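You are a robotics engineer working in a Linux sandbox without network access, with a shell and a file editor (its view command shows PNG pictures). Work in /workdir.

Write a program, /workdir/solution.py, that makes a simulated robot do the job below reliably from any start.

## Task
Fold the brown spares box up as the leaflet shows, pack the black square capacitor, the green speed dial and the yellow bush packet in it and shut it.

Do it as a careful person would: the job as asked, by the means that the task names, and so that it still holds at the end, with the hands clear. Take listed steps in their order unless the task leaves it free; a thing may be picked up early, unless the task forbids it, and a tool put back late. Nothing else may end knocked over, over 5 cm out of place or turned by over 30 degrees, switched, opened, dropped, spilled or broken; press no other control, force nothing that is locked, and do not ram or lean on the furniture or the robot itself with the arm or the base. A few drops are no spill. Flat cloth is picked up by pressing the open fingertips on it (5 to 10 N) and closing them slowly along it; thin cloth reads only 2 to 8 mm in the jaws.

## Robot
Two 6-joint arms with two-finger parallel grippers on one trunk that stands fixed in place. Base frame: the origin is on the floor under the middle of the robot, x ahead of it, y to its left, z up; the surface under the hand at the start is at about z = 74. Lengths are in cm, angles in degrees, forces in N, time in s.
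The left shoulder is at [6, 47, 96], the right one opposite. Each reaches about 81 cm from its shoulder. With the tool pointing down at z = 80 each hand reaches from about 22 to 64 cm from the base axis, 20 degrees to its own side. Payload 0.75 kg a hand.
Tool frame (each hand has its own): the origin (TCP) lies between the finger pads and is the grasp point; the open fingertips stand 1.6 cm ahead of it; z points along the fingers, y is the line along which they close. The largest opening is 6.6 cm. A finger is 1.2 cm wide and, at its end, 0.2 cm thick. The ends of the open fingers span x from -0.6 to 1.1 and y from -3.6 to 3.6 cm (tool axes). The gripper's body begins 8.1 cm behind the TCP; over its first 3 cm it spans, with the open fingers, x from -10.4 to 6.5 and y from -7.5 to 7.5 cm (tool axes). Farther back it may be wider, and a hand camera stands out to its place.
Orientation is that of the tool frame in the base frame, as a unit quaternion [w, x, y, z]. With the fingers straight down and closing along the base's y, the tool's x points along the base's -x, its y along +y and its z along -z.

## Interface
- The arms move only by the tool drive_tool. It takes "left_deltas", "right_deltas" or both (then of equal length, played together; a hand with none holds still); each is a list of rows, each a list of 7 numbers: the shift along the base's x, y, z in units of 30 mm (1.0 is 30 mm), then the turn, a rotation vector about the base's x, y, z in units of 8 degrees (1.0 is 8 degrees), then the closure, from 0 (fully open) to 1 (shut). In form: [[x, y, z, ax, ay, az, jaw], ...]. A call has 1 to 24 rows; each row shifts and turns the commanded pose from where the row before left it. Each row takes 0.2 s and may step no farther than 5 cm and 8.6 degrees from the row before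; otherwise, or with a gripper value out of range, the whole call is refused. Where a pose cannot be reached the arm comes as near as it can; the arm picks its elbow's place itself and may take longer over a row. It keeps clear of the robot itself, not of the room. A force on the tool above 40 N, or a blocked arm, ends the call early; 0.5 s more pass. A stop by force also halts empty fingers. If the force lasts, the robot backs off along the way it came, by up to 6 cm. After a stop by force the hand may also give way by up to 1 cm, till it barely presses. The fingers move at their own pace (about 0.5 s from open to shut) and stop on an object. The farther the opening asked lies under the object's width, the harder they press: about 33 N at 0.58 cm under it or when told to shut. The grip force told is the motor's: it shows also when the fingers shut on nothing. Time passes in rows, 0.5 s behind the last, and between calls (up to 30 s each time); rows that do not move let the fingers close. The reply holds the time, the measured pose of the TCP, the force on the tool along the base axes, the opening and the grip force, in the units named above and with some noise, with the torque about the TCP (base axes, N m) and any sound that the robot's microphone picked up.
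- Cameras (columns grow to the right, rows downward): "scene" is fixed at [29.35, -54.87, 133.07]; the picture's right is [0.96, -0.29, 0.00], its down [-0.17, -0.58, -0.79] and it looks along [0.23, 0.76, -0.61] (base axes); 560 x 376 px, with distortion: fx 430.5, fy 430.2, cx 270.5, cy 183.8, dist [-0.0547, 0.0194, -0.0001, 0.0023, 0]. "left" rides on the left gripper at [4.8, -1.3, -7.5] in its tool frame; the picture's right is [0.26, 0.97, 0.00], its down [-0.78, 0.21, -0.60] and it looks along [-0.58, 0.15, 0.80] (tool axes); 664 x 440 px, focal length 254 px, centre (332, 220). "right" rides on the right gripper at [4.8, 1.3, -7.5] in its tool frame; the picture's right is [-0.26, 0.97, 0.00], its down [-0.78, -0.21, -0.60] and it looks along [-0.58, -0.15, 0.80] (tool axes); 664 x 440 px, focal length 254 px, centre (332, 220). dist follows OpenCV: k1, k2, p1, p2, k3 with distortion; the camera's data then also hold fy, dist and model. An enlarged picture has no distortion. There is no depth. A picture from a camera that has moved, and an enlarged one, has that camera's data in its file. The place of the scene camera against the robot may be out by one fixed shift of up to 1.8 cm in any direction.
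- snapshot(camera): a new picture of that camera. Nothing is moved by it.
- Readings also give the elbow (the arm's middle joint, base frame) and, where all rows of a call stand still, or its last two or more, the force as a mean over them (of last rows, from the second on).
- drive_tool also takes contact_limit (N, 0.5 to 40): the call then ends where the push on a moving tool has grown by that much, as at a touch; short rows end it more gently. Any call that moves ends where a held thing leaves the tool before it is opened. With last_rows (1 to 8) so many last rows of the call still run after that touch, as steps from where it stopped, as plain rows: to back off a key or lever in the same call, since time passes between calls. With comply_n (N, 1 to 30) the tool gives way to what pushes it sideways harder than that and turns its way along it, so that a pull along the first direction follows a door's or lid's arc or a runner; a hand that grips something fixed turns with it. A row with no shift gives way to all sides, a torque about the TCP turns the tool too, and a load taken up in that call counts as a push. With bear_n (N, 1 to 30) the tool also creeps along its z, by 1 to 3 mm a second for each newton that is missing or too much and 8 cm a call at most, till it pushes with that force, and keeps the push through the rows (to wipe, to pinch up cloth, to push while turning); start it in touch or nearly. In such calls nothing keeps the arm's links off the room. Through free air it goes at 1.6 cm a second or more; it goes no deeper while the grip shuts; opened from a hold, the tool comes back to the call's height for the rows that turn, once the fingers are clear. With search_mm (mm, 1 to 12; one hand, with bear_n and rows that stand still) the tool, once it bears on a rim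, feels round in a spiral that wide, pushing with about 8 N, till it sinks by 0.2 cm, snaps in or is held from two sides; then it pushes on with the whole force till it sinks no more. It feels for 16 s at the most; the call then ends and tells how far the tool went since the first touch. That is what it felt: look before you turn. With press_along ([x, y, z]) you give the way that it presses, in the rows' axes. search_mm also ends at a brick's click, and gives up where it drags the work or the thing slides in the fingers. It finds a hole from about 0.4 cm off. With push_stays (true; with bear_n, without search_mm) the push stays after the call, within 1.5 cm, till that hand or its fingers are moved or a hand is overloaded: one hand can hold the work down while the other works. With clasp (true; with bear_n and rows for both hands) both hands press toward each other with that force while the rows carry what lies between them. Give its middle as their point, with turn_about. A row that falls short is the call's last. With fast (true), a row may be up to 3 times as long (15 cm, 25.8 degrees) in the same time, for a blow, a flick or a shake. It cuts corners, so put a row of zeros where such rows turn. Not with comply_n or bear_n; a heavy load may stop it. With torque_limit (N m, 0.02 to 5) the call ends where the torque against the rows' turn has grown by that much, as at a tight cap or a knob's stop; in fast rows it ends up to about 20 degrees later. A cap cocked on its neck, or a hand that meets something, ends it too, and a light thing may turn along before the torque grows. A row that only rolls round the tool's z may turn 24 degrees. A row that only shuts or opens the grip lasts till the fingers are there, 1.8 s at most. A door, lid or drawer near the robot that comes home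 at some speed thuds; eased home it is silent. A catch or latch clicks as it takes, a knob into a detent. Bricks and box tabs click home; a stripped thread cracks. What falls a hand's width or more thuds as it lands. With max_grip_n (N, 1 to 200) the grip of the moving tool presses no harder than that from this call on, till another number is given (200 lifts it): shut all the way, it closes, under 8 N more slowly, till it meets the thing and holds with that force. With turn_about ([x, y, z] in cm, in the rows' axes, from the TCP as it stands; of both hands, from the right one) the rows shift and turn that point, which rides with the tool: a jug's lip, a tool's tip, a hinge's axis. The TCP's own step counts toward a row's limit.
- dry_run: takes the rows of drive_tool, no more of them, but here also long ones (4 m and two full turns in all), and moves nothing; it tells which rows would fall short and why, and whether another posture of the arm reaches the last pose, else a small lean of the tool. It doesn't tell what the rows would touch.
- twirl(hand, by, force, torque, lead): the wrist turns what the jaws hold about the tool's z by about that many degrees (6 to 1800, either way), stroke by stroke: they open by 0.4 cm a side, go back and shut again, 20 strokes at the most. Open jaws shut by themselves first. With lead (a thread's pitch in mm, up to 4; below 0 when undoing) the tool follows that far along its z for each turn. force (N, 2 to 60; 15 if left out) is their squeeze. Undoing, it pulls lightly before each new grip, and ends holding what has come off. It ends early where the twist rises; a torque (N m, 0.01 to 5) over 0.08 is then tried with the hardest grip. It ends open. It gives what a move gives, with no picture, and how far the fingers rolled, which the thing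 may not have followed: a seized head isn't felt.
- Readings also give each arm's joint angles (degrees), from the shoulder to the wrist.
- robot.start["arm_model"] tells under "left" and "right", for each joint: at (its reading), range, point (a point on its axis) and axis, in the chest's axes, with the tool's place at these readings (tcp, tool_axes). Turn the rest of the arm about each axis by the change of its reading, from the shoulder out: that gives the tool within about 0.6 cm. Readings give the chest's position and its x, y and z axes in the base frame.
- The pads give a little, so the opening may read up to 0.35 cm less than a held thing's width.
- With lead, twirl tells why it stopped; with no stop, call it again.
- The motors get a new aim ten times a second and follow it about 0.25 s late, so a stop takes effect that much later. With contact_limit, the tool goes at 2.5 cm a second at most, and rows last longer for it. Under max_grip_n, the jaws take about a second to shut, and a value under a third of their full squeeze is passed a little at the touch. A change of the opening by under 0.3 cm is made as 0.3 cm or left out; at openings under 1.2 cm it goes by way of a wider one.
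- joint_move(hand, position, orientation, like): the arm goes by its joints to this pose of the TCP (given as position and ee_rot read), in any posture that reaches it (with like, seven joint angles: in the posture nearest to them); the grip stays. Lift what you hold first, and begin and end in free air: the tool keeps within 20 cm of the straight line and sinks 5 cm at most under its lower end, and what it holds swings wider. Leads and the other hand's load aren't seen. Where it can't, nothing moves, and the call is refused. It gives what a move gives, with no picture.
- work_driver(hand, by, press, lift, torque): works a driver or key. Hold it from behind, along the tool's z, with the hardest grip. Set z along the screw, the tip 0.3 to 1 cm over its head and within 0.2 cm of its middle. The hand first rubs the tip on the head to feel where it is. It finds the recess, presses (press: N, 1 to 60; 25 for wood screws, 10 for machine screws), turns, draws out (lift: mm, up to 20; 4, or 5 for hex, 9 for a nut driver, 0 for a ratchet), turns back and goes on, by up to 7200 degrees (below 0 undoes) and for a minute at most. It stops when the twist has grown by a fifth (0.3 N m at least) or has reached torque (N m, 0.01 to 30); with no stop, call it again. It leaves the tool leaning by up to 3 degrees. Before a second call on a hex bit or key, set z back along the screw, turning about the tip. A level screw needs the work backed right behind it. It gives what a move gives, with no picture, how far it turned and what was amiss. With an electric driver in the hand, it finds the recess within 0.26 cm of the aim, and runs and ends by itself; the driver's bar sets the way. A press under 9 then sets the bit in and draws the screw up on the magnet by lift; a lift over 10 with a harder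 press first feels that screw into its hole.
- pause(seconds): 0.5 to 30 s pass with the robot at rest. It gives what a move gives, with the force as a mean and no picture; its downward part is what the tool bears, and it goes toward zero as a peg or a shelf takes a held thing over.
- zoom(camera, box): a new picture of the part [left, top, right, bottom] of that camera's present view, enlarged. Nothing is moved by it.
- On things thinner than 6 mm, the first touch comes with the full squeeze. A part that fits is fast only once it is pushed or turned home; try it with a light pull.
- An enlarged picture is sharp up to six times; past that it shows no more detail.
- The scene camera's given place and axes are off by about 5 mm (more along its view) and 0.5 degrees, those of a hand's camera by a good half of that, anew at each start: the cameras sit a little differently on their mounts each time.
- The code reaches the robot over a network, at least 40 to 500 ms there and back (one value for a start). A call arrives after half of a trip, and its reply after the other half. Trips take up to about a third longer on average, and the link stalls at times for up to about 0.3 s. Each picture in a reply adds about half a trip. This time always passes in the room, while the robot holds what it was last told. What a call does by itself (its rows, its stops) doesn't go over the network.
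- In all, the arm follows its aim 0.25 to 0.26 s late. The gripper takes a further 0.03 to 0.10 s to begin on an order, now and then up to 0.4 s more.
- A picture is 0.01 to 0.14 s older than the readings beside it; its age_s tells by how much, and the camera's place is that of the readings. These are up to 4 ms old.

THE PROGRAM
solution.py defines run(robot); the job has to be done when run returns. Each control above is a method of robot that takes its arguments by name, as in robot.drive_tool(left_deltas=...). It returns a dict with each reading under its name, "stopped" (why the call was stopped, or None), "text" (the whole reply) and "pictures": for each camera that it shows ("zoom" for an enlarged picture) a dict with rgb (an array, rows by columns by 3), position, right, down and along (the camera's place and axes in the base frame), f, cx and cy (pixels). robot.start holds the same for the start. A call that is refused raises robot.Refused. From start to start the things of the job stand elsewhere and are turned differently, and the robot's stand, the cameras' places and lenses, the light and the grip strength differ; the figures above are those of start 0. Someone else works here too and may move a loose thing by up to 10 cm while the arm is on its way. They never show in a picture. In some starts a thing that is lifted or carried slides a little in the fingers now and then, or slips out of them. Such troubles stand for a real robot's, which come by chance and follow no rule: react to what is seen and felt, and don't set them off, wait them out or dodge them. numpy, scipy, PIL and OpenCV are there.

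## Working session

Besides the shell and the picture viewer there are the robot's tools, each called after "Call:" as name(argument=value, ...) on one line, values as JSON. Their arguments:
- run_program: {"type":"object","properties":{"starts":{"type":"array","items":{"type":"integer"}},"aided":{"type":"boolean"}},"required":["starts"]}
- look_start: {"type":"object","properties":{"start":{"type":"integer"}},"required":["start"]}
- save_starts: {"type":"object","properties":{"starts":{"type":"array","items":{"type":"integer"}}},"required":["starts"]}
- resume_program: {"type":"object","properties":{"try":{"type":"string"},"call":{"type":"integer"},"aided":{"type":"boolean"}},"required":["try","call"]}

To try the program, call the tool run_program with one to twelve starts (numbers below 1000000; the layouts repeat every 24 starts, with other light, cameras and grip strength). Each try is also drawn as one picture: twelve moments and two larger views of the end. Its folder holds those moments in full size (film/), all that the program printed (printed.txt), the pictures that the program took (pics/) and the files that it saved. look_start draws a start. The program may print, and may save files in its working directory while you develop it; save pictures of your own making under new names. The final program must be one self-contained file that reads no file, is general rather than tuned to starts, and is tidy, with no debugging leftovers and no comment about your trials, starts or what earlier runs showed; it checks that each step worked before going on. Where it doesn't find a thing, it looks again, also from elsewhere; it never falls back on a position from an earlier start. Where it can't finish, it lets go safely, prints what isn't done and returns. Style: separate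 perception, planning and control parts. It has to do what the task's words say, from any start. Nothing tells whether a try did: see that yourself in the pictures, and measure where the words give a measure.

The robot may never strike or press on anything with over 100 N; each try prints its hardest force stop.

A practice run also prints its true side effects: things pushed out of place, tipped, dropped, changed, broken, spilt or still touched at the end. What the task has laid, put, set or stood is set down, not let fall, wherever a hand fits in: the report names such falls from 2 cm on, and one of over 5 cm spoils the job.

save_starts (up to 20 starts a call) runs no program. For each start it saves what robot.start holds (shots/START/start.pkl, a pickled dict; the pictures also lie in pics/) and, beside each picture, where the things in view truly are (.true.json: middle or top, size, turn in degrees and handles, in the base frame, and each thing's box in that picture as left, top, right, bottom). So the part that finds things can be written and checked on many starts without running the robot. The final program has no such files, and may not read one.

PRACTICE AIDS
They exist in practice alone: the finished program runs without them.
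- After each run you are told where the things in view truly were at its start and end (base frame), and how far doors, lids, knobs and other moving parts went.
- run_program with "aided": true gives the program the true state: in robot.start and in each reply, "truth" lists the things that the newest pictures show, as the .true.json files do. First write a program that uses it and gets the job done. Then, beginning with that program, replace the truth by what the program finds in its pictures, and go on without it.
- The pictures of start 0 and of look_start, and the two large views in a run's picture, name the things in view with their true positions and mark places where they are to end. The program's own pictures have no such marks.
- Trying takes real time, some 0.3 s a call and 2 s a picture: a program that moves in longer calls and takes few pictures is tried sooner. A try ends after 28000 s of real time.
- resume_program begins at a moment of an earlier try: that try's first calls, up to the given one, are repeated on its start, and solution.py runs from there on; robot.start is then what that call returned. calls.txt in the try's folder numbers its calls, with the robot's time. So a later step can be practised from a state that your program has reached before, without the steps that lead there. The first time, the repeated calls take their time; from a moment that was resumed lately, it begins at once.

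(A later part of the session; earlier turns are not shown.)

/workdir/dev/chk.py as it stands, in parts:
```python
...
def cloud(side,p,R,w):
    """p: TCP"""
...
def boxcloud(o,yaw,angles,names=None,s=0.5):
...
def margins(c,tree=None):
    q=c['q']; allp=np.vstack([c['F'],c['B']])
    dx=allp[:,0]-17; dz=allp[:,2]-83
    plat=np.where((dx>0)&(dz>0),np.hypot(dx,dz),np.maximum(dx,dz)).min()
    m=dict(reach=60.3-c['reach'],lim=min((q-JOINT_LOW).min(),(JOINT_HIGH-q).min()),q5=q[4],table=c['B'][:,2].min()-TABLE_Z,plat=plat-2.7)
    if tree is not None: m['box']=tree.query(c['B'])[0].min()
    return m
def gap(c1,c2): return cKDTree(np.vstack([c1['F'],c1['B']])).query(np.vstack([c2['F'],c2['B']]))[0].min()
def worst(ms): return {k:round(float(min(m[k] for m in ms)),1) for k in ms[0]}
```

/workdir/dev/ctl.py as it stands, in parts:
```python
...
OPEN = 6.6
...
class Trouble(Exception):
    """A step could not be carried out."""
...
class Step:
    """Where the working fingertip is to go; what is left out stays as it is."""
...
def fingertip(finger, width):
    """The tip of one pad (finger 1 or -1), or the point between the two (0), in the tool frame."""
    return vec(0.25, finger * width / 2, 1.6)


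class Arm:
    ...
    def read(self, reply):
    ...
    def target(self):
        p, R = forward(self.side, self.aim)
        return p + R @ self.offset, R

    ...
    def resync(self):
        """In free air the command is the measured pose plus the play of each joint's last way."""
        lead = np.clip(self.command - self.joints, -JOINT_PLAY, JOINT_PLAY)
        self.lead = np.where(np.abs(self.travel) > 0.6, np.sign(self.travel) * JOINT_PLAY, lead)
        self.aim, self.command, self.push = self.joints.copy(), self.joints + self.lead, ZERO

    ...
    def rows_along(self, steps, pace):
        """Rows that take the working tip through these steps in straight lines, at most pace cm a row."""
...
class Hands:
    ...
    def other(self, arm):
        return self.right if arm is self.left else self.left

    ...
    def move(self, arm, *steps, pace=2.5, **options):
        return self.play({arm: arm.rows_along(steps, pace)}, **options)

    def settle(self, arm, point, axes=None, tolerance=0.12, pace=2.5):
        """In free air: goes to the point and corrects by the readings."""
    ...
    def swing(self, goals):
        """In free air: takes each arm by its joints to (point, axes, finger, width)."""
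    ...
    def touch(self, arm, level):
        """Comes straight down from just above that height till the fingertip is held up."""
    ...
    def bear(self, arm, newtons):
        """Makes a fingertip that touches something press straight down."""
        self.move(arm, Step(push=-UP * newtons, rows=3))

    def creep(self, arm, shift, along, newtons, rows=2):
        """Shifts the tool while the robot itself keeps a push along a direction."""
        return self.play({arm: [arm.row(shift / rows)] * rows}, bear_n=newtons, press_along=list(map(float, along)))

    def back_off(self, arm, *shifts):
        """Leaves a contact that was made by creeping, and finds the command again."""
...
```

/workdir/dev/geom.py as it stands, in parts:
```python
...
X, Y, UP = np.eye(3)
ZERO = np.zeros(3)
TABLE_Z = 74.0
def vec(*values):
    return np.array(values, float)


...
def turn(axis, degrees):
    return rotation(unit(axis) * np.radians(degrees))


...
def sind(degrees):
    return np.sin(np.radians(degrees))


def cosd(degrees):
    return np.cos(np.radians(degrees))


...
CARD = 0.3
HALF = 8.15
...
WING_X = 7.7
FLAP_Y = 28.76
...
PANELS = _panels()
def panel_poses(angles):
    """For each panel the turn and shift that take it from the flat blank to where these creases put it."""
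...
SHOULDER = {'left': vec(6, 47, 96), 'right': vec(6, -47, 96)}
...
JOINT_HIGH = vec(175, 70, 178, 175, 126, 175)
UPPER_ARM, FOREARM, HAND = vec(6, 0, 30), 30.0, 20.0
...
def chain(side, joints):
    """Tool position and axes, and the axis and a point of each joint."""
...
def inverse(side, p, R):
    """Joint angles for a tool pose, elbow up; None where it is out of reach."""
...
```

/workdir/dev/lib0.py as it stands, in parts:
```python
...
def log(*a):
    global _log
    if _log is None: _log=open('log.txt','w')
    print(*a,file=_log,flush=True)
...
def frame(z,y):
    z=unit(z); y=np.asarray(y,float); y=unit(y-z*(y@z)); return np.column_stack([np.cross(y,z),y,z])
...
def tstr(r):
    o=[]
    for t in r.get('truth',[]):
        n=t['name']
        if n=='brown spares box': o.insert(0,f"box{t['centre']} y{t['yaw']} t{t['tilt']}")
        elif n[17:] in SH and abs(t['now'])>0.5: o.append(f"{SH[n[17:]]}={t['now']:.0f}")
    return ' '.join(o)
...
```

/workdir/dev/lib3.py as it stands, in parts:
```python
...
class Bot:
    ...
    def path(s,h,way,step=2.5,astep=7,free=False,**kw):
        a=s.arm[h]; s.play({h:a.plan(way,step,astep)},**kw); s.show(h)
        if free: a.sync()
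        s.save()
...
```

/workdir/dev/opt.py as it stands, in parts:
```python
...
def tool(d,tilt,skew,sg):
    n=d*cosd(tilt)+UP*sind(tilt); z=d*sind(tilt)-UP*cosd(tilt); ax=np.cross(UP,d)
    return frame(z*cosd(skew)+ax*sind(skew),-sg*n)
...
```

```bash
cd /workdir/dev; cat > dbg.py <<'E'
from ctl import *
import lib0
from lib0 import log,tstr
NAME={'left side':'near side','right side':'far side','left front ear':'near front ear','right front ear':'far front ear','left back ear':'near back ear','right back ear':'far back ear','front wall':'front','wall top':'top','inner wall':'inner','back wall':'back','lid':'lid','lid flap':'flap','left lid wing':'near wing','right lid wing':'far wing'}
class Box:
    def __init__(s,x,y,yaw,angles=None): s.origin=vec(x,y,TABLE_Z); s.yaw=yaw; s.axes=turn(UP,yaw); s.angles=dict(angles or {})
    def at(s,*p): return s.origin+s.axes@vec(*p,0)[:3]
    def local(s,p): return s.axes.T@(p-s.origin)
    def __repr__(s): return f"box({s.origin[0]:.1f},{s.origin[1]:.1f},{s.yaw:.0f}) "+' '.join(f"{''.join(w[0] for w in k.split()) if ' ' in k else k}={v:.0f}" for k,v in s.angles.items() if abs(v)>1)
class TruthEyes:
    def __init__(s,robot): s.robot=robot; s.T={}; s.take(robot.start)
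    def take(s,r): s.T.update({t['name']:t for t in r.get('truth',[])})
    def look(s,cams=('scene',)):
        for c in cams: s.take(s.robot.snapshot(camera=c))
        return s.box()
    def box(s):
        b=s.T['brown spares box']
        return Box(*b['centre'][:2],b['yaw'],{NAME[n[17:]]:t['now'] for n,t in s.T.items() if n[17:] in NAME})
class LogHands(Hands):
    verbose=False; box=None
    def play(s,rows,**o):
        try: ok=super().play(rows,**o)
        finally:
            ex=[l for l in s.reply['text'].split('\n') if not l.startswith(('left_','right_','time','chest','truth','stops so'))]
            if ex and not('contact_limit' in o and 'limit at 40' not in ex[0]): log('TXT',s.reply['time'],[e[:200] for e in ex])
        if s.verbose:
            for a in rows: s.show(a)
        return ok
    def show(s,a,tag=''):
        b=s.box; log(tag,a.side[0],s.reply['time'],b.local(a.tip).round(2),'F',(b.axes.T@a.force).round(0),'w%.1f'%a.opening,'|',tstr(s.reply))
E
cat > job.py <<'E'
from dbg import *

def lean(tilt, heading, roll=0.0):
    """Tool axes with the fingers tilted from the vertical toward a heading."""
    out = vec(cosd(heading), sind(heading), 0)
    return frame(out * sind(tilt) - UP * cosd(tilt), np.cross(UP, out)) @ turn(UP, roll)

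def easy_lean(side, points, least=0.0):
    """The most upright tool, leaning along the arm, that reaches all these points with room to spare."""
    far = max(points, key=lambda p: np.linalg.norm(p - SHOULDER[side])) - SHOULDER[side]
    heading = np.degrees(np.arctan2(far[1], far[0]))
    for tilt in np.arange(least, 50, 5):
        axes = lean(tilt, heading)
        if np.linalg.norm(far - axes[:, 2] * (HAND + 1.6)) < 54:
            break
    return axes

def pad_axes(inward, tilt, skew, finger):
    """Tool axes with one pad facing inward and upward by tilt, leaning along the crease by skew."""
    normal = inward * cosd(tilt) + UP * sind(tilt)
    down = inward * sind(tilt) - UP * cosd(tilt)
    return frame(down * cosd(skew) + np.cross(UP, inward) * sind(skew), -finger * normal)

PARK = {'left': (vec(34, 30, 100), lean(10, -35)), 'right': (vec(34, -16, 100), lean(10, 45))}

class Job:
    def __init__(s, robot):
        s.robot = robot; s.hands = LogHands(robot); s.eyes = TruthEyes(robot); s.look()
        s.left, s.right = s.hands.left, s.hands.right

    def look(s, cams=('scene',)):
        s.eyes.take(s.hands.reply); s.box = s.hands.box = s.eyes.look(cams); log('LOOK', s.hands.reply['time'], s.box)

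    def park(s, *arms):
        s.hands.swing({a: (*PARK[a.side], 0, OPEN) for a in arms})

    def press(s, arm, point, axes, newtons):
        h = s.hands
        h.swing({arm: (point + UP * 14, axes, 0, 0.0)})
        h.settle(arm, point + UP * 1.2)
        h.touch(arm, point[2])
        h.bear(arm, newtons); h.show(arm, 'press')

    def lift(s, *arms, height=14):
        h = s.hands
        h.play({a: a.rows_along([Step(a.tip, push=ZERO, rows=2), Step(a.tip + UP * 1.5, rows=2), Step(a.tip + UP * height)], 3) for a in arms})
        for a in arms: a.resync()

    def shift_box(s, x, y, yaw=0.0):
        h, box = s.hands, s.box
        spots = {s.right: (0, -2 if box.angles.get('front', 0) > 10 else -11.5, CARD), s.left: (0, 17, CARD)}
        goal = Box(x, y, yaw)
        for arm, spot in spots.items():
            s.press(arm, box.at(*spot), easy_lean(arm.side, [box.at(*spot), goal.at(*spot)], 10), 8)
        held = {arm: box.local(arm.tip) for arm in spots}
        count = int(max(np.linalg.norm(goal.at(*p) - box.at(*p)) for p in held.values()) / 0.8) + 2
        way = [Box(*(box.origin + (goal.origin - box.origin) * k)[:2], box.yaw + (yaw - box.yaw) * k) for k in np.arange(1, count + 1) / count]
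        h.play({a: a.rows_along([Step(b.at(*p)) for b in way], 2) for a, p in held.items()})
        for _ in range(2):
            lag = {a: (goal.at(*p) - a.tip) * vec(1, 1, 0) for a, p in held.items()}
            log('lag', *[v.round(1) for v in lag.values()], [a.force for a in held])
            if max(map(np.linalg.norm, lag.values())) < 0.4: break
            h.play({a: a.rows_along([Step(a.target[0] + v, rows=3)], 1) for a, v in lag.items()})
        s.lift(*spots)

    def pry(s, arm, hinge, inward, width, axes, finger, N=12, rise=3.0):
        """hinge, inward: base frame"""
        h = s.hands
        start = hinge - inward * (width + 1.2); start[2] = TABLE_Z
        h.swing({arm: (start + UP * 12, axes, finger, OPEN)})
        h.settle(arm, start + UP * 1.2)
        h.touch(arm, TABLE_Z); h.show(arm, 'table')
        for i in range(8):
            before = arm.tip
            h.creep(arm, inward * 0.5, -UP, 1)
            if i and (arm.tip - before) @ inward < 0.12: break
        h.show(arm, 'edge%d' % i)
        h.creep(arm, ZERO, inward, N, rows=5); h.show(arm, 'bear')
        for k in range(3):
            h.creep(arm, UP * rise / 3, inward, N, rows=4); h.show(arm, 'rise')
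            if (arm.tip - hinge) @ inward > -0.5 * width: break
        h.back_off(arm, -inward * 2 + UP * 5); h.show(arm, 'off')

    def crease(s, arm, hinge, inward, width, axes, finger, angle, dwell=0):
        h = s.hands
        def tip(a):
            out = -inward * cosd(a) + UP * sind(a)
            if a <= 90: return hinge + out * width - UP * 1.3 - inward * 0.15
            return hinge + out * (width - 1.3) + (-inward * sind(a) - UP * cosd(a)) * 0.25
        start = tip(max(angle, 28)) - inward * 1.5
        h.swing({arm: (start * vec(1, 1, 0) + UP * (TABLE_Z + 12), axes, finger, OPEN)})
        h.settle(arm, start)
        h.move(arm, *[Step(tip(a)) for a in np.arange(max(angle, 28) + 5, 168, 8)], pace=0.7); h.show(arm, 'arc')
        h.move(arm, Step(tip(172), push=-UP * 8, rows=4)); h.show(arm, 'flat')
        if dwell: s.robot.pause(seconds=dwell)
        h.move(arm, Step(push=ZERO), *[Step(tip(a)) for a in np.arange(160, 85, -10)], Step(tip(90) - inward * 1.5), pace=1)
        h.move(arm, Step(arm.tip + UP * 9)); arm.resync(); h.show(arm, 'done')

    def side(s, sign, N=12):
        name = 'far side' if sign > 0 else 'near side'
        box = s.box; inward = box.axes @ (-sign * X)
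        axes = pad_axes(inward, 12 if sign > 0 else 10, 22 if sign > 0 else -12, -1)
        s.press(s.right, box.at(-5 * sign, -5, CARD), lean(38, 65 + box.yaw, 60) if sign > 0 else lean(38, 70 + box.yaw, 80), 25)
        s.look(); box = s.box
        s.pry(s.left, box.at(sign * HALF, -2, CARD / 2), inward, 5.25, axes, -1, N)
        s.look(); box = s.box
        if box.angles.get(name, 0) > 12:
            s.crease(s.left, box.at(sign * HALF, 5.5, CARD / 2), inward, 5.25, axes, -1, box.angles[name])
        s.lift(s.right); s.look()
E
cat > ../solution.py <<'E'
import sys; sys.path.insert(0,'/workdir/dev')
from job import *
def run(robot):
    j=Job(robot)
    j.shift_box(35,10); j.park(j.left,j.right); j.look()
    j.side(1)
    j.park(j.left,j.right); j.look()
E
cat > t.py <<'E'
from opt import *
O=vec(35,10,74)
for sign,xc,R in((1,35,lean(38,65,60)),(-1,41,lean(38,70,80))):
    O=vec(xc,10,74); tree=cKDTree(boxcloud(O,0,{'far side':90} if sign<0 else {}))
    h=cloud('right',O+vec(-5*sign,-5,.3)-R@vec(.25,0,1.6),R,0); print(worst([margins(h,tree)]),h['q'])
    Rw=tool(-sign*X,12 if sign>0 else 10,22 if sign>0 else -12,-1)
    for p in((sign*14.6,-2,0),(sign*8,-2,3.5),(sign*4,5.5,.6)):
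        c=cloud('left',O+vec(*p)-Rw@vec(.25,-3.3,1.6),Rw,6.6); print('  ',worst([margins(c,tree)]),round(gap(c,h),1),c['q'])
E
python3 t.py
```

```text
{'reach': 16.0, 'lim': 27.8, 'q5': 2.5, 'table': 3.3, 'plat': 0.8, 'box': 3.3} [65.  42.2 97.3 -0.2  2.5 60.2]
   {'reach': 6.2, 'lim': 15.9, 'q5': 60.9, 'table': 6.2, 'plat': 21.0, 'box': 6.3} 9.9 [ 34.6  54.1  64.9  28.6  60.9 112.8]
   {'reach': 11.5, 'lim': 29.2, 'q5': 54.0, 'table': 9.7, 'plat': 14.9, 'box': 9.5} 6.5 [ 39.   40.8  84.   30.7  54.  113.3]
   {'reach': 19.2, 'lim': 36.3, 'q5': 43.6, 'table': 6.8, 'plat': 10.4, 'box': 6.6} 10.1 [ 34.3  33.7 105.9  37.3  43.6  98.5]
{'reach': 6.9, 'lim': 14.2, 'q5': 24.4, 'table': 3.2, 'plat': 17.7, 'box': 3.0} [47.9 55.8 67.7 34.1 24.4 30.6]
   {'reach': 20.2, 'lim': 38.4, 'q5': 24.7, 'table': 6.9, 'plat': 0.8, 'box': 7.0} 5.5 [ 60.1  31.6 108.5  -6.   24.7 -25.8]
   {'reach': 16.5, 'lim': 38.3, 'q5': 34.1, 'table': 10.4, 'plat': 7.9, 'box': 10.2} 2.7 [ 52.6  31.7  98.6  -0.9  34.1 -37.8]
   {'reach': 19.3, 'lim': 38.2, 'q5': 26.7, 'table': 7.5, 'plat': 11.3, 'box': 7.0} 3.2 [ 41.7  31.8 106.3   5.4  26.7 -53.8]
```

```bash
cd /workdir/dev; cat > plan.py <<'E'
from itertools import product
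from scipy.spatial.distance import cdist
from ctl import *

# ---------------------------------------------------------------- planning

PLATFORM_X, PLATFORM_Z = 19.2, 85.0      # the robot's own body, with the room that it wants


class Box:
    """Where the box lies and how far each crease is folded."""

    def __init__(self, x, y, yaw, angles=None):
        self.origin, self.yaw, self.axes = vec(x, y, TABLE_Z), yaw, turn(UP, yaw)
        self.angles = dict.fromkeys(PANELS, 0.0) | (angles or {})

    def at(self, x, y, z=0.0):
        return self.origin + self.axes @ vec(x, y, z)

    def local(self, point):
        return self.axes.T @ (point - self.origin)

    def rims(self, without=()):
        """Points along the edges of all that stands up from the table."""
        points = [vec(0, 0, -50)[None]]
        for name, (R, t) in panel_poses(self.angles).items():
            corners = np.array([R @ vec(x, y, CARD / 2) + t for x, y in PANELS[name][3]])
            if name not in without and corners[:, 2].max() > 1.0:
                points += [np.linspace(a, b, int(np.linalg.norm(b - a)) + 2)
                           for a, b in zip(corners, np.roll(corners, -1, 0))]
        return np.vstack(points) @ self.axes.T + self.origin


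def lean(tilt, heading, roll=0.0):
    """Tool axes with the fingers tilted from the vertical toward a heading."""
    out = vec(cosd(heading), sind(heading), 0)
    return frame(out * sind(tilt) - UP * cosd(tilt), np.cross(UP, out)) @ turn(UP, roll)


def pad_axes(inward, tilt, skew, finger):
    """Tool axes with that finger's pad facing inward, and upward by tilt; the tool leans sideways by skew."""
    normal = inward * cosd(tilt) + UP * sind(tilt)
    down = inward * sind(tilt) - UP * cosd(tilt)
    return frame(down * cosd(skew) + np.cross(UP, inward) * sind(skew), -finger * normal)


def gripper_balls(side, width):
    """The gripper, but for its fingertips, as balls (x, y, z, radius) in the tool frame."""
    balls = [(0.1, s * (width / 2 + 0.7 * r), z, r) for s in (1, -1) for z, r in ((-4, 1.2), (-7, 1.8))]
    balls += [(-0.3, y, -9.8, 2.2) for y in (-5.5, -2.75, 0, 2.75, 5.5)]
    balls += [(0, 0, z, 3.5) for z in (-13, -16.5, -20)]
    balls += [(-8, 0, -11.7, 2.9), (-4.5, 0, -12.5, 2.3), (4.8, -1.3 if side == 'left' else 1.3, -8.3, 2.0)]
    return np.array(balls)


class Stance:
    """One way to hold the tool along a path of its working tip, and how much room it has there.

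    ease is the scarcest of its margins, as a share of what is wanted."""

    def __init__(self, side, axes, finger, path, rims):
        self.side, self.axes, self.finger = side, axes, finger
        margins, balls = [], []
        for point, width in path:
            position = point - axes @ fingertip(finger, width)
            q = inverse(side, position, axes)
            if q is None:
                self.ease = -np.inf
                return
            elbow, wrist = chain(side, q)[3][2:4]
            own = gripper_balls(side, width)
            own[:, :3] = own[:, :3] @ axes.T + position
            balls += [own, np.c_[np.linspace(wrist, elbow, 7)[1:], np.full(6, 3.2)]]
            margins += [(60.3 - np.linalg.norm(wrist - SHOULDER[side])) / 2.5, (JOINT_HIGH[1] - q[1]) / 8,
                        (175 - np.abs(q[[3, 5]]).max()) / 15, q[4] / 15]
        self.balls = np.vstack(balls)
        centres, radii = self.balls[:, :3], self.balls[:, 3]
        beyond = np.maximum(centres[:, [0, 2]] - (PLATFORM_X, PLATFORM_Z), 0)
        margins += [(np.linalg.norm(beyond, axis=1) - radii).min() + 0.5,
                    (centres[:, 2] - radii - TABLE_Z).min() / 2.5,
                    (cdist(centres, rims).min(1) - radii).min() / 2]
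        self.margins = margins
        self.ease = min(margins)

    def gap(self, other):
        return (cdist(self.balls[:, :3], other.balls[:, :3]) - self.balls[:, 3:] - other.balls[:, 3]).min()


def pressing_stances(side, points, rims):
    """Ways to press with the shut fingers on these points."""
    reach = points[0] - SHOULDER[side]
    heading = np.degrees(np.arctan2(reach[1], reach[0]))
    return [Stance(side, lean(tilt, heading + aside, roll), 0, [(p, 0.0) for p in points], rims)
            for tilt, aside, roll in product((15, 23, 30, 37, 45), (0, -20, 20, -40, 40), (0, -45, 45, -90, 90, -140, 140))]


def best_pair(firsts, seconds):
    """The two stances, one for each arm, that leave most room; earlier ones win where there is plenty."""
    usable = [[s for s in stances if s.ease > 0] for stances in (firsts, seconds)]
    pairs = [(min(a.ease, b.ease, a.gap(b) / 3.5, 1.3), a, b) for a, b in product(*usable)]
    if not pairs:
        raise Trouble('the arms cannot get at it there')
    return max(pairs, key=lambda pair: pair[0])
E
python3 - <<'E'
import re
s=open('/workdir/dev/dbg.py').read()
s=s.replace("from ctl import *","from plan import *")
a=s.index("class Box:"); b=s.index("class TruthEyes")
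s=s[:a]+'''def _repr(s): return f"box({s.origin[0]:.1f},{s.origin[1]:.1f},{s.yaw:.0f}) "+' '.join(f"{''.join(w[0] for w in k.split()) if ' ' in k else k}={v:.0f}" for k,v in s.angles.items() if abs(v)>1)
Box.__repr__=_repr
def desc(st):
    z=st.axes[:,2]; return f"{st.side[0]} tilt{np.degrees(np.arccos(-z[2])):.0f} az{np.degrees(np.arctan2(z[1],z[0])):.0f} x{st.axes[:,0].round(1)} f{st.finger} ease{st.ease:.1f}@{int(np.argmin(st.margins))-len(st.margins)}"
'''+s[b:]
open('/workdir/dev/dbg.py','w').write(s)
E
cat > job.py <<'E'
from dbg import *

PARK = {'left': (vec(34, 30, 100), lean(10, -35)), 'right': (vec(34, -16, 100), lean(10, 45))}

@dataclass
class Fold:
    """A panel that is lifted off the table and folded over. Places are in the box frame."""
    name: str
    inward: np.ndarray
    width: float
    pry_at: tuple
    crease_at: tuple
    hold_at: tuple
    worker: str
    tilts: tuple

FOLDS = {f.name: f for f in (
    Fold('far side', -X, 5.25, (HALF, -2), (HALF, 5.5), (-5, -5), 'left', (12,)),
    Fold('near side', X, 5.25, (-HALF, -2), (-HALF, 5.5), (5, -5), 'left', (10,)),
    Fold('far wing', -X, 4.42, (WING_X, 20), (WING_X, 24), (-5.5, 16.5), 'left', (12,)),
    Fold('near wing', X, 4.42, (-WING_X, 20), (-WING_X, 23), (2, 16.5), 'left', (10, 20)),
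    Fold('flap', -Y, 4.49, (-1, FLAP_Y), (3, FLAP_Y), (-3, 16.5), 'left', (25,)),
)}

def arc_point(box, fold, at, angle):
    """Where the pad's tip is when it holds the panel at this angle."""
    hinge, inward = box.at(*at, CARD / 2), box.axes @ fold.inward
    out = -inward * cosd(angle) + UP * sind(angle)
    if angle <= 90:
        return hinge + out * fold.width - UP * min(1.3, fold.width * sind(angle)) - inward * 0.15
    return hinge + out * (fold.width - 1.3) + (-inward * sind(angle) - UP * cosd(angle)) * 0.25

def plan_fold(box, fold):
    inward = box.axes @ fold.inward
    path = [arc_point(box, fold, fold.pry_at, 0) - inward * 1.2, arc_point(box, fold, fold.pry_at, 80),
            arc_point(box, fold, fold.crease_at, 30) - inward * 1.5, arc_point(box, fold, fold.crease_at, 170)]
    rims = box.rims([n for n in PANELS if fold.name in (n, PANELS[n][0])])
    workers = [Stance(fold.worker, pad_axes(inward, tilt, skew, finger), finger, [(p, OPEN) for p in path], rims)
               for tilt, skew, finger in product(fold.tilts, (0, 12, -12, 24, -24), (1, -1))]
    holder = 'left' if fold.worker == 'right' else 'right'
    return best_pair(workers, pressing_stances(holder, [box.at(*fold.hold_at, CARD)], box.rims()))

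class Job:
    def __init__(s, robot):
        s.robot = robot; s.hands = LogHands(robot); s.eyes = TruthEyes(robot); s.look()
        s.left, s.right = s.hands.left, s.hands.right

    def look(s, cams=('scene',)):
        s.eyes.take(s.hands.reply); s.box = s.hands.box = s.eyes.look(cams); log('LOOK', s.hands.reply['time'], s.box)

    def park(s, *arms):
        s.hands.swing({a: (*PARK[a.side], 0, OPEN) for a in arms or (s.left, s.right)})

    def press(s, stance, point, newtons):
        h = s.hands; arm = h.arms[stance.side]
        h.swing({arm: (point + UP * 12, stance.axes, 0, 0.0)})
        h.settle(arm, point + UP * 1.2)
        h.touch(arm, point[2])
        h.bear(arm, newtons); h.show(arm, 'press')
        return arm

    def lift(s, *arms, height=12):
        h = s.hands
        h.play({a: a.rows_along([Step(a.tip, push=ZERO, rows=2), Step(a.tip + UP * 1.5, rows=2), Step(a.tip + UP * height)], 3) for a in arms})
        for a in arms: a.resync()

    def shift_box(s, x, y, yaw=0.0):
        h, box = s.hands, s.box
        spots = {s.right: (0, -2 if box.angles['front'] > 10 else -11.5, CARD), s.left: (0, 19, CARD)}
        goal = Box(x, y, yaw, box.angles)
        options = [pressing_stances(arm.side, [box.at(*p), goal.at(*p)], box.rims()) for arm, p in spots.items()]
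        sc, *stances = best_pair(*[[o for o in op if o.ease > 1.0][:12] or op for op in options]); log('shift', round(sc, 2), *map(desc, stances))
        for stance, spot in zip(stances, spots.values()):
            s.press(stance, box.at(*spot), 8)
        held = {arm: box.local(arm.tip) for arm in spots}
        count = int(max(np.linalg.norm(goal.at(*p) - box.at(*p)) for p in held.values()) / 0.8) + 2
        way = [Box(*(box.origin + (goal.origin - box.origin) * k)[:2], box.yaw + (yaw - box.yaw) * k) for k in np.arange(1, count + 1) / count]
        h.play({a: a.rows_along([Step(b.at(*p)) for b in way], 2) for a, p in held.items()})
        for _ in range(2):
            lag = {a: (goal.at(*p) - a.tip) * vec(1, 1, 0) for a, p in held.items()}
            log('lag', *[v.round(1) for v in lag.values()], [a.force for a in held])
            if max(map(np.linalg.norm, lag.values())) < 0.4: break
            h.play({a: a.rows_along([Step(a.target[0] + v, rows=3)], 1) for a, v in lag.items()})
        s.lift(*spots)

    def pry(s, fold, stance, N=12, rise=3.0):
        h, box = s.hands, s.box; arm = h.arms[stance.side]
        hinge, inward = box.at(*fold.pry_at), box.axes @ fold.inward
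        start = hinge - inward * (fold.width + 1.2)
        h.swing({arm: (start + UP * 12, stance.axes, stance.finger, OPEN)})
        h.settle(arm, start + UP * 1.2)
        h.touch(arm, TABLE_Z); h.show(arm, 'table')
        for i in range(8):
            before = arm.tip
            h.creep(arm, inward * 0.5, -UP, 1)
            if i and (arm.tip - before) @ inward < 0.12: break
        h.show(arm, 'edge%d' % i)
        h.creep(arm, ZERO, inward, N, rows=5); h.show(arm, 'bear')
        for k in range(3):
            h.creep(arm, UP * rise / 3, inward, N, rows=4); h.show(arm, 'rise')
            if (arm.tip - hinge) @ inward > -0.5 * fold.width: break
        h.back_off(arm, -inward * 2 + UP * 5); h.show(arm, 'off')

    def crease(s, fold, stance, dwell=0):
        h, box = s.hands, s.box; arm = h.arms[stance.side]
        inward = box.axes @ fold.inward
        tip = lambda a: arc_point(box, fold, fold.crease_at, a)
        angle = max(box.angles[fold.name], 28)
        start = tip(angle) - inward * 1.5
        h.swing({arm: (start * vec(1, 1, 0) + UP * (TABLE_Z + 9), stance.axes, stance.finger, OPEN)})
        h.settle(arm, start)
        h.move(arm, *[Step(tip(a)) for a in np.arange(angle + 5, 168, 8)], pace=0.7); h.show(arm, 'arc')
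        h.move(arm, Step(tip(172), push=-UP * 8, rows=4)); h.show(arm, 'flat')
        if dwell: s.robot.pause(seconds=dwell)
        h.move(arm, Step(push=ZERO), *[Step(tip(a)) for a in np.arange(160, 85, -10)], Step(tip(90) - inward * 1.5), pace=1)
        h.move(arm, Step(arm.tip + UP * 9)); arm.resync(); h.show(arm, 'done')

    def fold(s, name, N=12, dwell=0):
        fold = FOLDS[name]
        sc, worker, holder = plan_fold(s.box, fold); log(name, round(sc, 2), desc(worker), desc(holder))
        arm = s.press(holder, s.box.at(*fold.hold_at, CARD), 25)
        s.look()
        if s.box.angles[name] < 12:
            s.pry(fold, worker, N); s.look()
        if s.box.angles[name] > 12:
            s.crease(fold, worker, dwell)
        s.park(s.hands.other(arm)); s.lift(arm); s.park(arm); s.look()
E
cat > t.py <<'E'
from job import *
import time
A={n:90 for n in PANELS if n.endswith(('side','ear')) or n in('front','top','inner')}
for name,b in (('far side',Box(35,10,0)),('near side',Box(41,10,0,{'far side':90})),('near side',Box(41,7,0,{'far side':90})),('far wing',Box(42,-6,0,A)),('flap',Box(42,-6,0,A)),('near wing',Box(42,-6,0,A)),('near wing',Box(40,-6,0,A)),('near wing',Box(41,0,0))):
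    t=time.time(); sc,w,h=plan_fold(b,FOLDS[name]); print(name,round(sc,2),desc(w),desc(h),round(w.gap(h),1),round(time.time()-t,1))
E
python3 t.py
```

```text
far side 1.3 l tilt17 az-134 x[-0.   1.  -0.2] f1 ease1.4@-18 r tilt15 az25 x[-0.9  0.3 -0.2] f0 ease1.8@-2 4.9 0.1
near side 1.23 l tilt16 az-51 x[-0.  -1.   0.2] f1 ease1.2@-8 r tilt37 az72 x[-1.   0.3 -0. ] f0 ease1.2@-2 4.9 0.1
near side 1.23 l tilt16 az-51 x[-0.  -1.   0.2] f1 ease1.3@-17 r tilt37 az71 x[-0.9  0.3 -0. ] f0 ease1.2@-2 4.7 0.1
far wing 1.3 l tilt27 az-115 x[-0.1  0.9 -0.4] f1 ease1.5@-18 r tilt30 az42 x[-0.6 -0.6 -0.5] f0 ease1.5@-6 5.3 0.1
flap 1.17 l tilt25 az-90 x[-1. -0.  0.] f1 ease1.5@-2 r tilt37 az40 x[-0.6 -0.5 -0.6] f0 ease1.2@-1 5.2 0.0
near wing 0.75 l tilt16 az-51 x[-0.  -1.   0.2] f1 ease1.2@-8 r tilt37 az77 x[-1.   0.2 -0. ] f0 ease0.8@-6 3.5 0.0
near wing 0.76 l tilt16 az-51 x[-0.  -1.   0.2] f1 ease1.1@-8 r tilt37 az78 x[-1.   0.2 -0. ] f0 ease0.8@-1 3.6 0.1Traceback (most recent call last):
  File "/workdir/dev/t.py", line 5, in <module>
    t=time.time(); sc,w,h=plan_fold(b,FOLDS[name]); print(name,round(sc,2),desc(w),desc(h),round(w.gap(h),1),round(time.time()-t,1))
                          ~~~~~~~~~^^^^^^^^^^^^^^^
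  File "/workdir/dev/job.py", line 41, in plan_fold
    return best_pair(workers, pressing_stances(holder, [box.at(*fold.hold_at, CARD)], box.rims()))
  File "/workdir/dev/plan.py", line 102, in best_pair
    raise Trouble('the arms cannot get at it there')
ctl.Trouble: the arms cannot get at it there
```

```bash
cd /workdir; cat > solution.py <<'E'
import sys; sys.path.insert(0,'/workdir/dev')
from job import *
def run(robot):
    j=Job(robot)
    j.shift_box(35,10); j.park(); j.look()
    j.fold('far side')
    j.shift_box(41,10); j.park(); j.look()
    j.fold('near side')
E
```

```text
(no output)
```

Call:
run_program(starts=[7], aided=true)

```text
start 7: the program ran to its end; ended at 132 s after 79 calls; force stops 0; side effects: none; picture: runs/030_start7/film.png
truly, at the start (base frame, cm): brown spares box middle [39.9, 8.8, 74.1], turned 38.0 degrees; black square capacitor middle [59.2, 18.9, 74.9], turned 4.0 degrees; brown spares box inside top [39.8, 8.9, 74.3], turned 38.0 degrees; green speed dial middle [61.7, -8.3, 74.9], turned 129.0 degrees; yellow bush packet middle [50.8, 27.4, 74.9], turned -132.0 degrees; brown spares box left side middle [31.5, 2.1, 74.1], turned to -0.0 degrees (shut 90.0, open 0.0); brown spares box left front ear middle [38.2, -6.3, 74.1], turned to -0.0 degrees (shut 90.0, open 0.0); brown spares box left back ear middle [24.8, 10.5, 74.1], turned to 0.0 degrees (shut 90.0, open 0.0); brown spares box front wall middle [46.7, 0.3, 74.1], turned to -0.0 degrees (shut 90.0, open 0.0); brown spares box wall top middle [48.5, -2.0, 74.1], turned to -0.0 degrees (shut 90.0, open 0.0); brown spares box inner wall middle [50.4, -4.3, 74.1], turned to -0.0 degrees (shut 90.0, open 0.0); brown spares box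 back wall middle [33.2, 17.3, 74.1], turned to -0.0 degrees (shut 90.0, open 0.0); brown spares box right back ear middle [41.7, 23.9, 74.1], turned to 0.0 degrees (shut 90.0, open 0.0); brown spares box right lid wing middle [34.2, 31.7, 74.1], turned to 0.0 degrees (shut 90.0, open 0.0); brown spares box lid middle [26.8, 25.3, 74.1], turned to -0.0 degrees (shut 90.0, open 0.0); small folded blue t-shirt middle [40.0, -32.0, 77.1], turned -89.0 degrees
truly, at the end (base frame, cm): brown spares box middle [46.8, 10.8, 74.2], turned 12.0 degrees; black square capacitor middle [61.5, 19.4, 74.9], turned 12.0 degrees; brown spares box inside top [46.7, 11.0, 74.3], turned 12.0 degrees; green speed dial middle [61.7, -8.3, 74.9], turned 129.0 degrees; yellow bush packet middle [55.7, 29.6, 74.9], turned -108.0 degrees; brown spares box left lid wing middle [32.8, 29.8, 74.2], turned to 0.1 degrees (shut 90.0, open 0.0); brown spares box lid middle [42.4, 31.5, 74.1], turned to 0.0 degrees (shut 90.0, open 0.0); brown spares box left back ear middle [34.0, 19.1, 74.2], turned to 0.0 degrees (shut 90.0, open 0.0); brown spares box lid flap middle [40.3, 41.1, 74.2], turned to 0.0 degrees (shut 90.0, open 0.0); small folded blue t-shirt middle [40.0, -32.0, 77.1], turned -89.0 degrees; brown spares box back wall middle [44.5, 21.4, 74.2], turned to -0.0 degrees (shut 90.0, open 0.0); brown spares box left front ear middle [38.4, -1.9, 74.2], turned to 0.0 degrees (shut 90.0, open 0.0); small folded grey t-shirt middle [40.3, -31.6, 75.0], turned -91.0 degrees; brown spares box right lid wing middle [51.8, 33.8, 74.2], turned to 0.1 degrees (shut 90.0, open 0.0); brown spares box inner wall middle [50.2, -5.6, 74.2], turned to -0.0 degrees (shut 90.0, open 0.0); long spacer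 middle [36.8, 56.5, 78.6], turned 90.0 degrees
truly, parts that move: brown spares box left side turns from 90 (shut) to 0 (open) degrees: -0 at the start, -0 to 0.9 on the way, 0.9 at the end; brown spares box left front ear turns from 90 (shut) to 0 (open) degrees: -0 at the start, -0 to -0 on the way, 0 at the end; brown spares box left back ear turns from 90 (shut) to 0 (open) degrees: 0 at the start, 0 to 0 on the way, 0 at the end; brown spares box front wall turns from 90 (shut) to 0 (open) degrees: -0 at the start, -0 to -0 on the way, 0 at the end; brown spares box wall top turns from 90 (shut) to 0 (open) degrees: -0 at the start, -0 to 0.1 on the way, 0.1 at the end; brown spares box inner wall turns from 90 (shut) to 0 (open) degrees: -0 at the start, -0 to -0 on the way, -0 at the end; brown spares box back wall turns from 90 (shut) to 0 (open) degrees: -0 at the start, -0 to -0 on the way, -0 at the end; brown spares box right back ear turns from 90 (shut) to 0 (open) degrees: 0 at the start, 0 to 0.7 on the way, 0.7 at the end
```

```bash
cd /workdir; d=$(ls -d runs/*|tail -1); cat $d/log.txt | cut -c1-260
```

```text
LOOK 0.0 box(39.9,8.8,38) 
shift 1.3 r tilt15 az49 x[-0.6 -0.7 -0.3] f0 ease1.3@-10 l tilt30 az-66 x[-0.9 -0.4 -0. ] f0 ease1.3@-8
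TXT 2.6 ["right joints allow a turn about the tool's z of: [170.0, -170.0]"]
TXT 4.2 ["right joints allow a turn about the tool's z of: [170.0, -170.0]"]
TXT 5.1 ["right joints allow a turn about the tool's z of: [170.0, -170.0]"]
TXT 5.9 ["right joints allow a turn about the tool's z of: [170.0, -170.0]"]
TXT 10.1 ["right joints allow a turn about the tool's z of: [170.0, -170.0]"]
press r 10.1 [  0.17 -11.48   0.57] F [ 1. -0.  6.] w0.0 | box[39.9, 8.8, 74.2] y38.0 t0
TXT 12.3 ["left joints allow a turn about the tool's z of: [200.0, -150.0]"]
TXT 14.0 ["left joints allow a turn about the tool's z of: [110.0, -100.0]"]
TXT 14.9 ["left joints allow a turn about the tool's z of: [110.0, -100.0]"]
TXT 15.7 ["left joints allow a turn about the tool's z of: [110.0, -100.0]"]
TXT 20.8 ["left joints allow a turn about the tool's z of: [100.0, -100.0]"]
press l 20.8 [-0.02 18.76 -0.09] F [-1. -1.  4.] w0.0 | box[39.9, 8.8, 74.1] y38.0 t0
TXT 24.9 ["left joints allow a turn about the tool's z of: [120.0, -230.0]", "right joints allow a turn about the tool's z of: [160.0, -180.0]"]
lag [ 0.1  0.3 -0. ] [ 1.   1.2 -0. ] [array([ 3.5,  5.8, -2.6]), array([-10.4,  -2.6,  20.4])]
TXT 26.1 ["left joints allow a turn about the tool's z of: [120.0, -230.0]", "right joints allow a turn about the tool's z of: [160.0, -180.0]"]
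lag [-0.2  0.1 -0. ] [-0.1  0.3 -0. ] [array([-2.1, -4.1,  0.5]), array([-6.1, -4.4, 14. ])]
TXT 28.5 ["left joints allow a turn about the tool's z of: [180.0, -170.0]", "right joints allow a turn about the tool's z of: [160.0, -180.0]"]
TXT 31.3 ["left joints allow a turn about the tool's z of: [170.0, -180.0]", "right joints allow a turn about the tool's z of: [170.0, -170.0]"]
LOOK 31.3 box(43.0,11.4,27) 
far side 1.3 l tilt17 az-107 x[-0.5  0.9 -0.2] f1 ease1.4@-18 r tilt15 az56 x[0.9 0.3 0.2] f0 ease1.4@-6
TXT 36.3 ["right joints allow a turn about the tool's z of: [310.0, -30.0]"]
TXT 38.0 ["right joints allow a turn about the tool's z of: [310.0, -30.0]"]
TXT 39.0 ["right joints allow a turn about the tool's z of: [310.0, -30.0]"]
TXT 39.9 ["right joints allow a turn about the tool's z of: [310.0, -30.0]"]
TXT 43.3 ["right joints allow a turn about the tool's z of: [310.0, -30.0]"]
press r 43.3 [-5.19 -5.11  0.51] F [ 9.  5. 24.] w0.0 | box[43.0, 11.3, 74.1] y27.0 t0
LOOK 43.3 box(43.0,11.3,27) 
TXT 46.1 ["left joints allow a turn about the tool's z of: [130.0, -210.0]"]
TXT 47.5 ["left joints allow a turn about the tool's z of: [130.0, -210.0]"]
TXT 48.4 ["left joints allow a turn about the tool's z of: [130.0, -210.0]"]
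TXT 49.2 ["left joints allow a turn about the tool's z of: [130.0, -210.0]"]
table l 52.1 [14.11 -2.37  0.92] F [-1.  2. -0.] w6.6 | box[43.0, 11.3, 74.1] y27.0 t0
TXT 53.3 ["left joints allow a turn about the tool's z of: [130.0, -210.0]"]
TXT 54.3 ["left joints allow a turn about the tool's z of: [130.0, -210.0]"]
TXT 55.4 ["left joints allow a turn about the tool's z of: [130.0, -210.0]"]
edge2 l 55.4 [13.41 -1.9   0.25] F [ 6. -8.  0.] w6.6 | box[42.9, 11.3, 74.2] y27.0 t0
TXT 57.1 ["left joints allow a turn about the tool's z of: [130.0, -210.0]"]
bear l 57.1 [11.93 -1.55  0.23] F [ 6. -6. -1.] w6.6 | box[41.5, 10.9, 74.2] y27.0 t0
TXT 58.5 ["left joints allow a turn about the tool's z of: [130.0, -210.0]"]
rise l 58.5 [ 9.07 -1.85  0.74] F [ 3. -7. -3.] w6.6 | box[39.6, 10.0, 74.2] y26.0 t0
TXT 60.0 ["left joints allow a turn about the tool's z of: [140.0, -210.0]"]
off l 60.0 [10.81 -1.98  5.33] F [ 0. -1. -3.] w6.6 | box[39.6, 10.0, 74.2] y26.0 t0
LOOK 60.0 box(39.6,10.0,26) 
TXT 62.9 ["left joints allow a turn about the tool's z of: [170.0, -170.0]"]
TXT 65.2 ["right joints allow a turn about the tool's z of: [310.0, -30.0]"]
TXT 69.8 ["right joints allow a turn about the tool's z of: [170.0, -170.0]"]
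LOOK 69.8 box(39.6,10.0,26) 
shift 1.27 r tilt15 az50 x[-0.6 -0.7 -0.3] f0 ease1.8@-10 l tilt23 az-78 x[-0.8  0.5 -0.3] f0 ease1.3@-8
TXT 72.2 ["right joints allow a turn about the tool's z of: [170.0, -170.0]"]
TXT 73.9 ["right joints allow a turn about the tool's z of: [170.0, -170.0]"]
TXT 78.0 ["right joints allow a turn about the tool's z of: [170.0, -170.0]"]
press r 78.0 [ -0.02 -11.45   0.57] F [ 4.  3. 10.] w0.0 | box[39.6, 10.0, 74.2] y26.0 t0
TXT 79.8 ["left joints allow a turn about the tool's z of: [140.0, -200.0]"]
TXT 81.6 ["left joints allow a turn about the tool's z of: [110.0, -240.0]"]
TXT 82.7 ["left joints allow a turn about the tool's z of: [110.0, -240.0]"]
TXT 83.6 ["left joints allow a turn about the tool's z of: [110.0, -240.0]"]
TXT 87.7 ["left joints allow a turn about the tool's z of: [110.0, -240.0]"]
press l 87.7 [-0.23 19.08  0.34] F [ 0. -1.  5.] w0.0 | box[39.6, 9.9, 74.2] y26.0 t0
TXT 91.2 ["left joints allow a turn about the tool's z of: [120.0, -230.0]", "right joints allow a turn about the tool's z of: [170.0, -170.0]"]
lag [-0.7  0.6  0. ] [1.2 1.2 0. ] [array([ 5.5,  5.8, -0.3]), array([-14.4,   2.1,  25.8])]
TXT 92.5 ["left joints allow a turn about the tool's z of: [120.0, -230.0]", "right joints allow a turn about the tool's z of: [170.0, -180.0]"]
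lag [ 0.8 -0.5 -0. ] [-0.1  0.6  0. ] [array([-2.3, -2.3,  0.8]), array([-8.5, -3.4, 18.6])]
TXT 93.9 ["left joints allow a turn about the tool's z of: [120.0, -230.0]", "right joints allow a turn about the tool's z of: [170.0, -170.0]"]
TXT 96.2 ["left joints allow a turn about the tool's z of: [140.0, -210.0]", "right joints allow a turn about the tool's z of: [170.0, -170.0]"]
TXT 98.3 ["left joints allow a turn about the tool's z of: [170.0, -180.0]", "right joints allow a turn about the tool's z of: [170.0, -170.0]"]
LOOK 98.3 box(44.2,10.4,11) 
near side 0.97 l tilt16 az-40 x[-0.2  1.  -0.2] f-1 ease1.6@-8 r tilt45 az70 x[-0.8 -0.2 -0.5] f0 ease1.0@-6
TXT 101.3 ["right joints allow a turn about the tool's z of: [170.0, -170.0]"]
TXT 103.0 ["right joints allow a turn about the tool's z of: [180.0, -160.0]"]
TXT 106.8 ["right joints allow a turn about the tool's z of: [190.0, -160.0]"]
press r 106.8 [ 4.75 -4.9   0.74] F [12.  9. 20.] w0.0 | box[44.1, 10.3, 74.1] y11.0 t0 RBE=1
LOOK 106.8 box(44.1,10.3,11) 
TXT 109.7 ["left joints allow a turn about the tool's z of: [150.0, -190.0]"]
TXT 111.1 ["left joints allow a turn about the tool's z of: [160.0, -190.0]"]
TXT 112.0 ["left joints allow a turn about the tool's z of: [160.0, -190.0]"]
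TXT 112.8 ["left joints allow a turn about the tool's z of: [160.0, -190.0]"]
table l 115.8 [-14.69  -1.77   0.24] F [-1.  2.  1.] w6.6 | box[44.1, 10.2, 74.1] y11.0 t0 RBE=1
TXT 116.9 ["left joints allow a turn about the tool's z of: [160.0, -190.0]"]
TXT 117.9 ["left joints allow a turn about the tool's z of: [160.0, -190.0]"]
TXT 119.0 ["left joints allow a turn about the tool's z of: [150.0, -190.0]"]
edge2 l 119.0 [-13.86  -1.92   0.25] F [-4.  6.  5.] w6.6 | box[44.2, 10.2, 74.2] y11.0 t0 RBE=1
TXT 120.6 ["left joints allow a turn about the tool's z of: [150.0, -190.0]"]
bear l 120.6 [-12.19  -2.08   0.26] F [-4.  4.  5.] w6.6 | box[45.7, 10.7, 74.2] y12.0 t0 RBE=1
TXT 122.1 ["left joints allow a turn about the tool's z of: [150.0, -200.0]"]
rise l 122.1 [-10.12  -1.81   0.93] F [-1.  3.  1.] w6.6 | box[46.8, 10.8, 74.2] y12.0 t0 LS=1 RBE=1
TXT 123.5 ["left joints allow a turn about the tool's z of: [150.0, -190.0]"]
off l 123.5 [-11.8   -1.88   5.08] F [ 2. -4. -3.] w6.6 | box[46.8, 10.8, 74.2] y12.0 t0 LS=1 RBE=1
LOOK 123.5 box(46.8,10.8,12) 
TXT 126.4 ["left joints allow a turn about the tool's z of: [170.0, -170.0]"]
TXT 128.7 ["right joints allow a turn about the tool's z of: [170.0, -180.0]"]
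TXT 131.7 ["right joints allow a turn about the tool's z of: [170.0, -170.0]"]
LOOK 131.7 box(46.8,10.8,12) 
```

```bash
cd /workdir; sed -i "s/if not l.startswith(('left_','right_','time','chest','truth','stops so'))/if not l.startswith(('left_','right_','time','chest','truth','stops so','left j','right j'))/" dev/dbg.py
cat > solution.py <<'E'
import sys; sys.path.insert(0,'/workdir/dev')
from job import *
def run(robot):
    j=Job(robot); h=j.hands; A=j.left; Hd=j.right
    for tilt,skew in ((12,12),(12,0),(28,24)):
        fold=Fold('far side', -X, 5.25, (HALF, 0), (HALF, 5.5), (-5, -1), 'left', (tilt,))
        j.look(); box=j.box; inward=box.axes@fold.inward
        axes=pad_axes(inward,tilt,skew,1)
        if tilt==12 and skew==12:
            sc,w,holder=plan_fold(box,fold); log(desc(holder))
            j.press(holder,box.at(*fold.hold_at,CARD),25)
        start=box.at(*fold.pry_at)-inward*(fold.width+1.2)
        try: h.swing({A:(start+UP*7,axes,1,OPEN)}); h.settle(A,start+UP*1.0)
        except Trouble as e: log(e); continue
        for i in range(4):
            z=A.tip[2]; h.creep(A,ZERO,-UP,2,rows=8)
            if z-A.tip[2]<0.1: break
        h.show(A,'table%d'%i)
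        for i in range(3): h.creep(A,inward*0.6,-UP,2)
        h.show(A,'edge'); h.show(Hd)
        for i in range(3): h.play({A:[A.row(inward*0.25)]*2})
        h.show(A,'pre'); h.show(Hd)
        robot.zoom(camera='left',box=[150,60,510,300])
        o=[]
        for i in range(10):
            h.play({A:[A.row(UP*0.25+inward*0.08)]}); j.eyes.take(h.reply); b=j.eyes.box()
            o.append(f"{box.local(A.tip)[[0,2]].round(2)}{(box.axes.T@A.force).round(0)}{b.angles['far side']:.1f}")
        log(*o); h.show(A,'end'); h.show(Hd)
        h.back_off(A,-inward*2+UP*5)
        if b.angles['far side']>12: break
E
```

```text
(no output)
```

Call:
run_program(starts=[15], aided=true)

```text
start 15: the program ran to its end; ended at 39 s after 32 calls; force stops 0; side effects: parcel is still touched; picture: runs/031_start15/film.png
truly, at the start (base frame, cm): brown spares box middle [36.2, 13.9, 74.1], turned -3.0 degrees; black square capacitor middle [59.9, 21.8, 74.9], turned -24.0 degrees; brown spares box inside top [36.2, 14.1, 74.3], turned -3.0 degrees; green speed dial middle [61.3, 13.7, 74.9], turned 66.0 degrees; yellow bush packet middle [58.9, 0.2, 74.9], turned 102.0 degrees; brown spares box inner wall middle [35.2, -2.8, 74.1], turned to -0.0 degrees (shut 90.0, open 0.0); brown spares box wall top middle [35.4, 0.1, 74.1], turned to -0.0 degrees (shut 90.0, open 0.0); brown spares box front wall middle [35.6, 3.1, 74.1], turned to -0.0 degrees (shut 90.0, open 0.0); brown spares box back wall middle [36.8, 24.7, 74.1], turned to -0.0 degrees (shut 90.0, open 0.0); brown spares box left front ear middle [24.8, 3.8, 74.1], turned to -0.0 degrees (shut 90.0, open 0.0); brown spares box right front ear middle [46.3, 2.6, 74.1], turned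 to -0.0 degrees (shut 90.0, open 0.0); brown spares box left back ear middle [26.1, 25.3, 74.1], turned to 0.0 degrees (shut 90.0, open 0.0); brown spares box right back ear middle [47.6, 24.0, 74.1], turned to 0.0 degrees (shut 90.0, open 0.0); brown spares box left side middle [25.4, 14.6, 74.1], turned to -0.0 degrees (shut 90.0, open 0.0); brown spares box lid middle [37.5, 35.0, 74.1], turned to 0.0 degrees (shut 90.0, open 0.0); brown spares box right side middle [47.0, 13.3, 74.1], turned to -0.0 degrees (shut 90.0, open 0.0)
truly, at the end (base frame, cm): brown spares box middle [35.5, 14.3, 74.1], turned 1.0 degrees; black square capacitor middle [59.9, 21.8, 74.9], turned -24.0 degrees; brown spares box inside top [35.5, 14.5, 74.3], turned 1.0 degrees; green speed dial middle [61.3, 13.7, 74.9], turned 66.0 degrees; yellow bush packet middle [58.9, 0.2, 74.9], turned 102.0 degrees; brown spares box left side middle [24.7, 14.2, 74.2], turned to 0.0 degrees (shut 90.0, open 0.0); brown spares box right side middle [46.3, 14.4, 74.4], turned to 5.1 degrees (shut 90.0, open 0.0); brown spares box left front ear middle [24.8, 3.5, 74.2], turned to 0.0 degrees (shut 90.0, open 0.0); brown spares box front wall middle [35.6, 3.5, 74.2], turned to 0.0 degrees (shut 90.0, open 0.0); brown spares box right front ear middle [46.4, 3.7, 74.4], turned to 0.0 degrees (shut 90.0, open 0.0); brown spares box left back ear middle [24.6, 25.0, 74.2], turned to 0.0 degrees (shut 90.0, open 0.0); brown spares box back wall middle [35.4, 25.2, 74.1], turned to 0.0 degrees (shut 90.0, open 0.0); brown spares box wall top middle [35.6, 0.5, 74.2], turned to -0.0 degrees (shut 90.0, open 0.0); brown spares box right back ear middle [46.2, 25.2, 74.4], turned to 0.0 degrees (shut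 90.0, open 0.0); brown spares box inner wall middle [35.7, -2.4, 74.2], turned to -0.0 degrees (shut 90.0, open 0.0); brown spares box left lid wing middle [25.5, 35.7, 74.2], turned to 0.0 degrees (shut 90.0, open 0.0)
truly, parts that move: brown spares box inner wall turns from 90 (shut) to 0 (open) degrees: -0 at the start, -0 to -0 on the way, -0 at the end; brown spares box wall top turns from 90 (shut) to 0 (open) degrees: -0 at the start, -0 to -0 on the way, -0 at the end; brown spares box front wall turns from 90 (shut) to 0 (open) degrees: -0 at the start, -0 to -0 on the way, 0 at the end; brown spares box back wall turns from 90 (shut) to 0 (open) degrees: -0 at the start, -0 to -0 on the way, 0 at the end; brown spares box left front ear turns from 90 (shut) to 0 (open) degrees: -0 at the start, -0 to -0 on the way, 0 at the end; brown spares box right front ear turns from 90 (shut) to 0 (open) degrees: -0 at the start, -0 to -0 on the way, 0 at the end; brown spares box left back ear turns from 90 (shut) to 0 (open) degrees: 0 at the start, 0 to 0 on the way, 0 at the end; brown spares box right back ear turns from 90 (shut) to 0 (open) degrees: 0 at the start, 0 to 0 on the way, 0 at the end
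```

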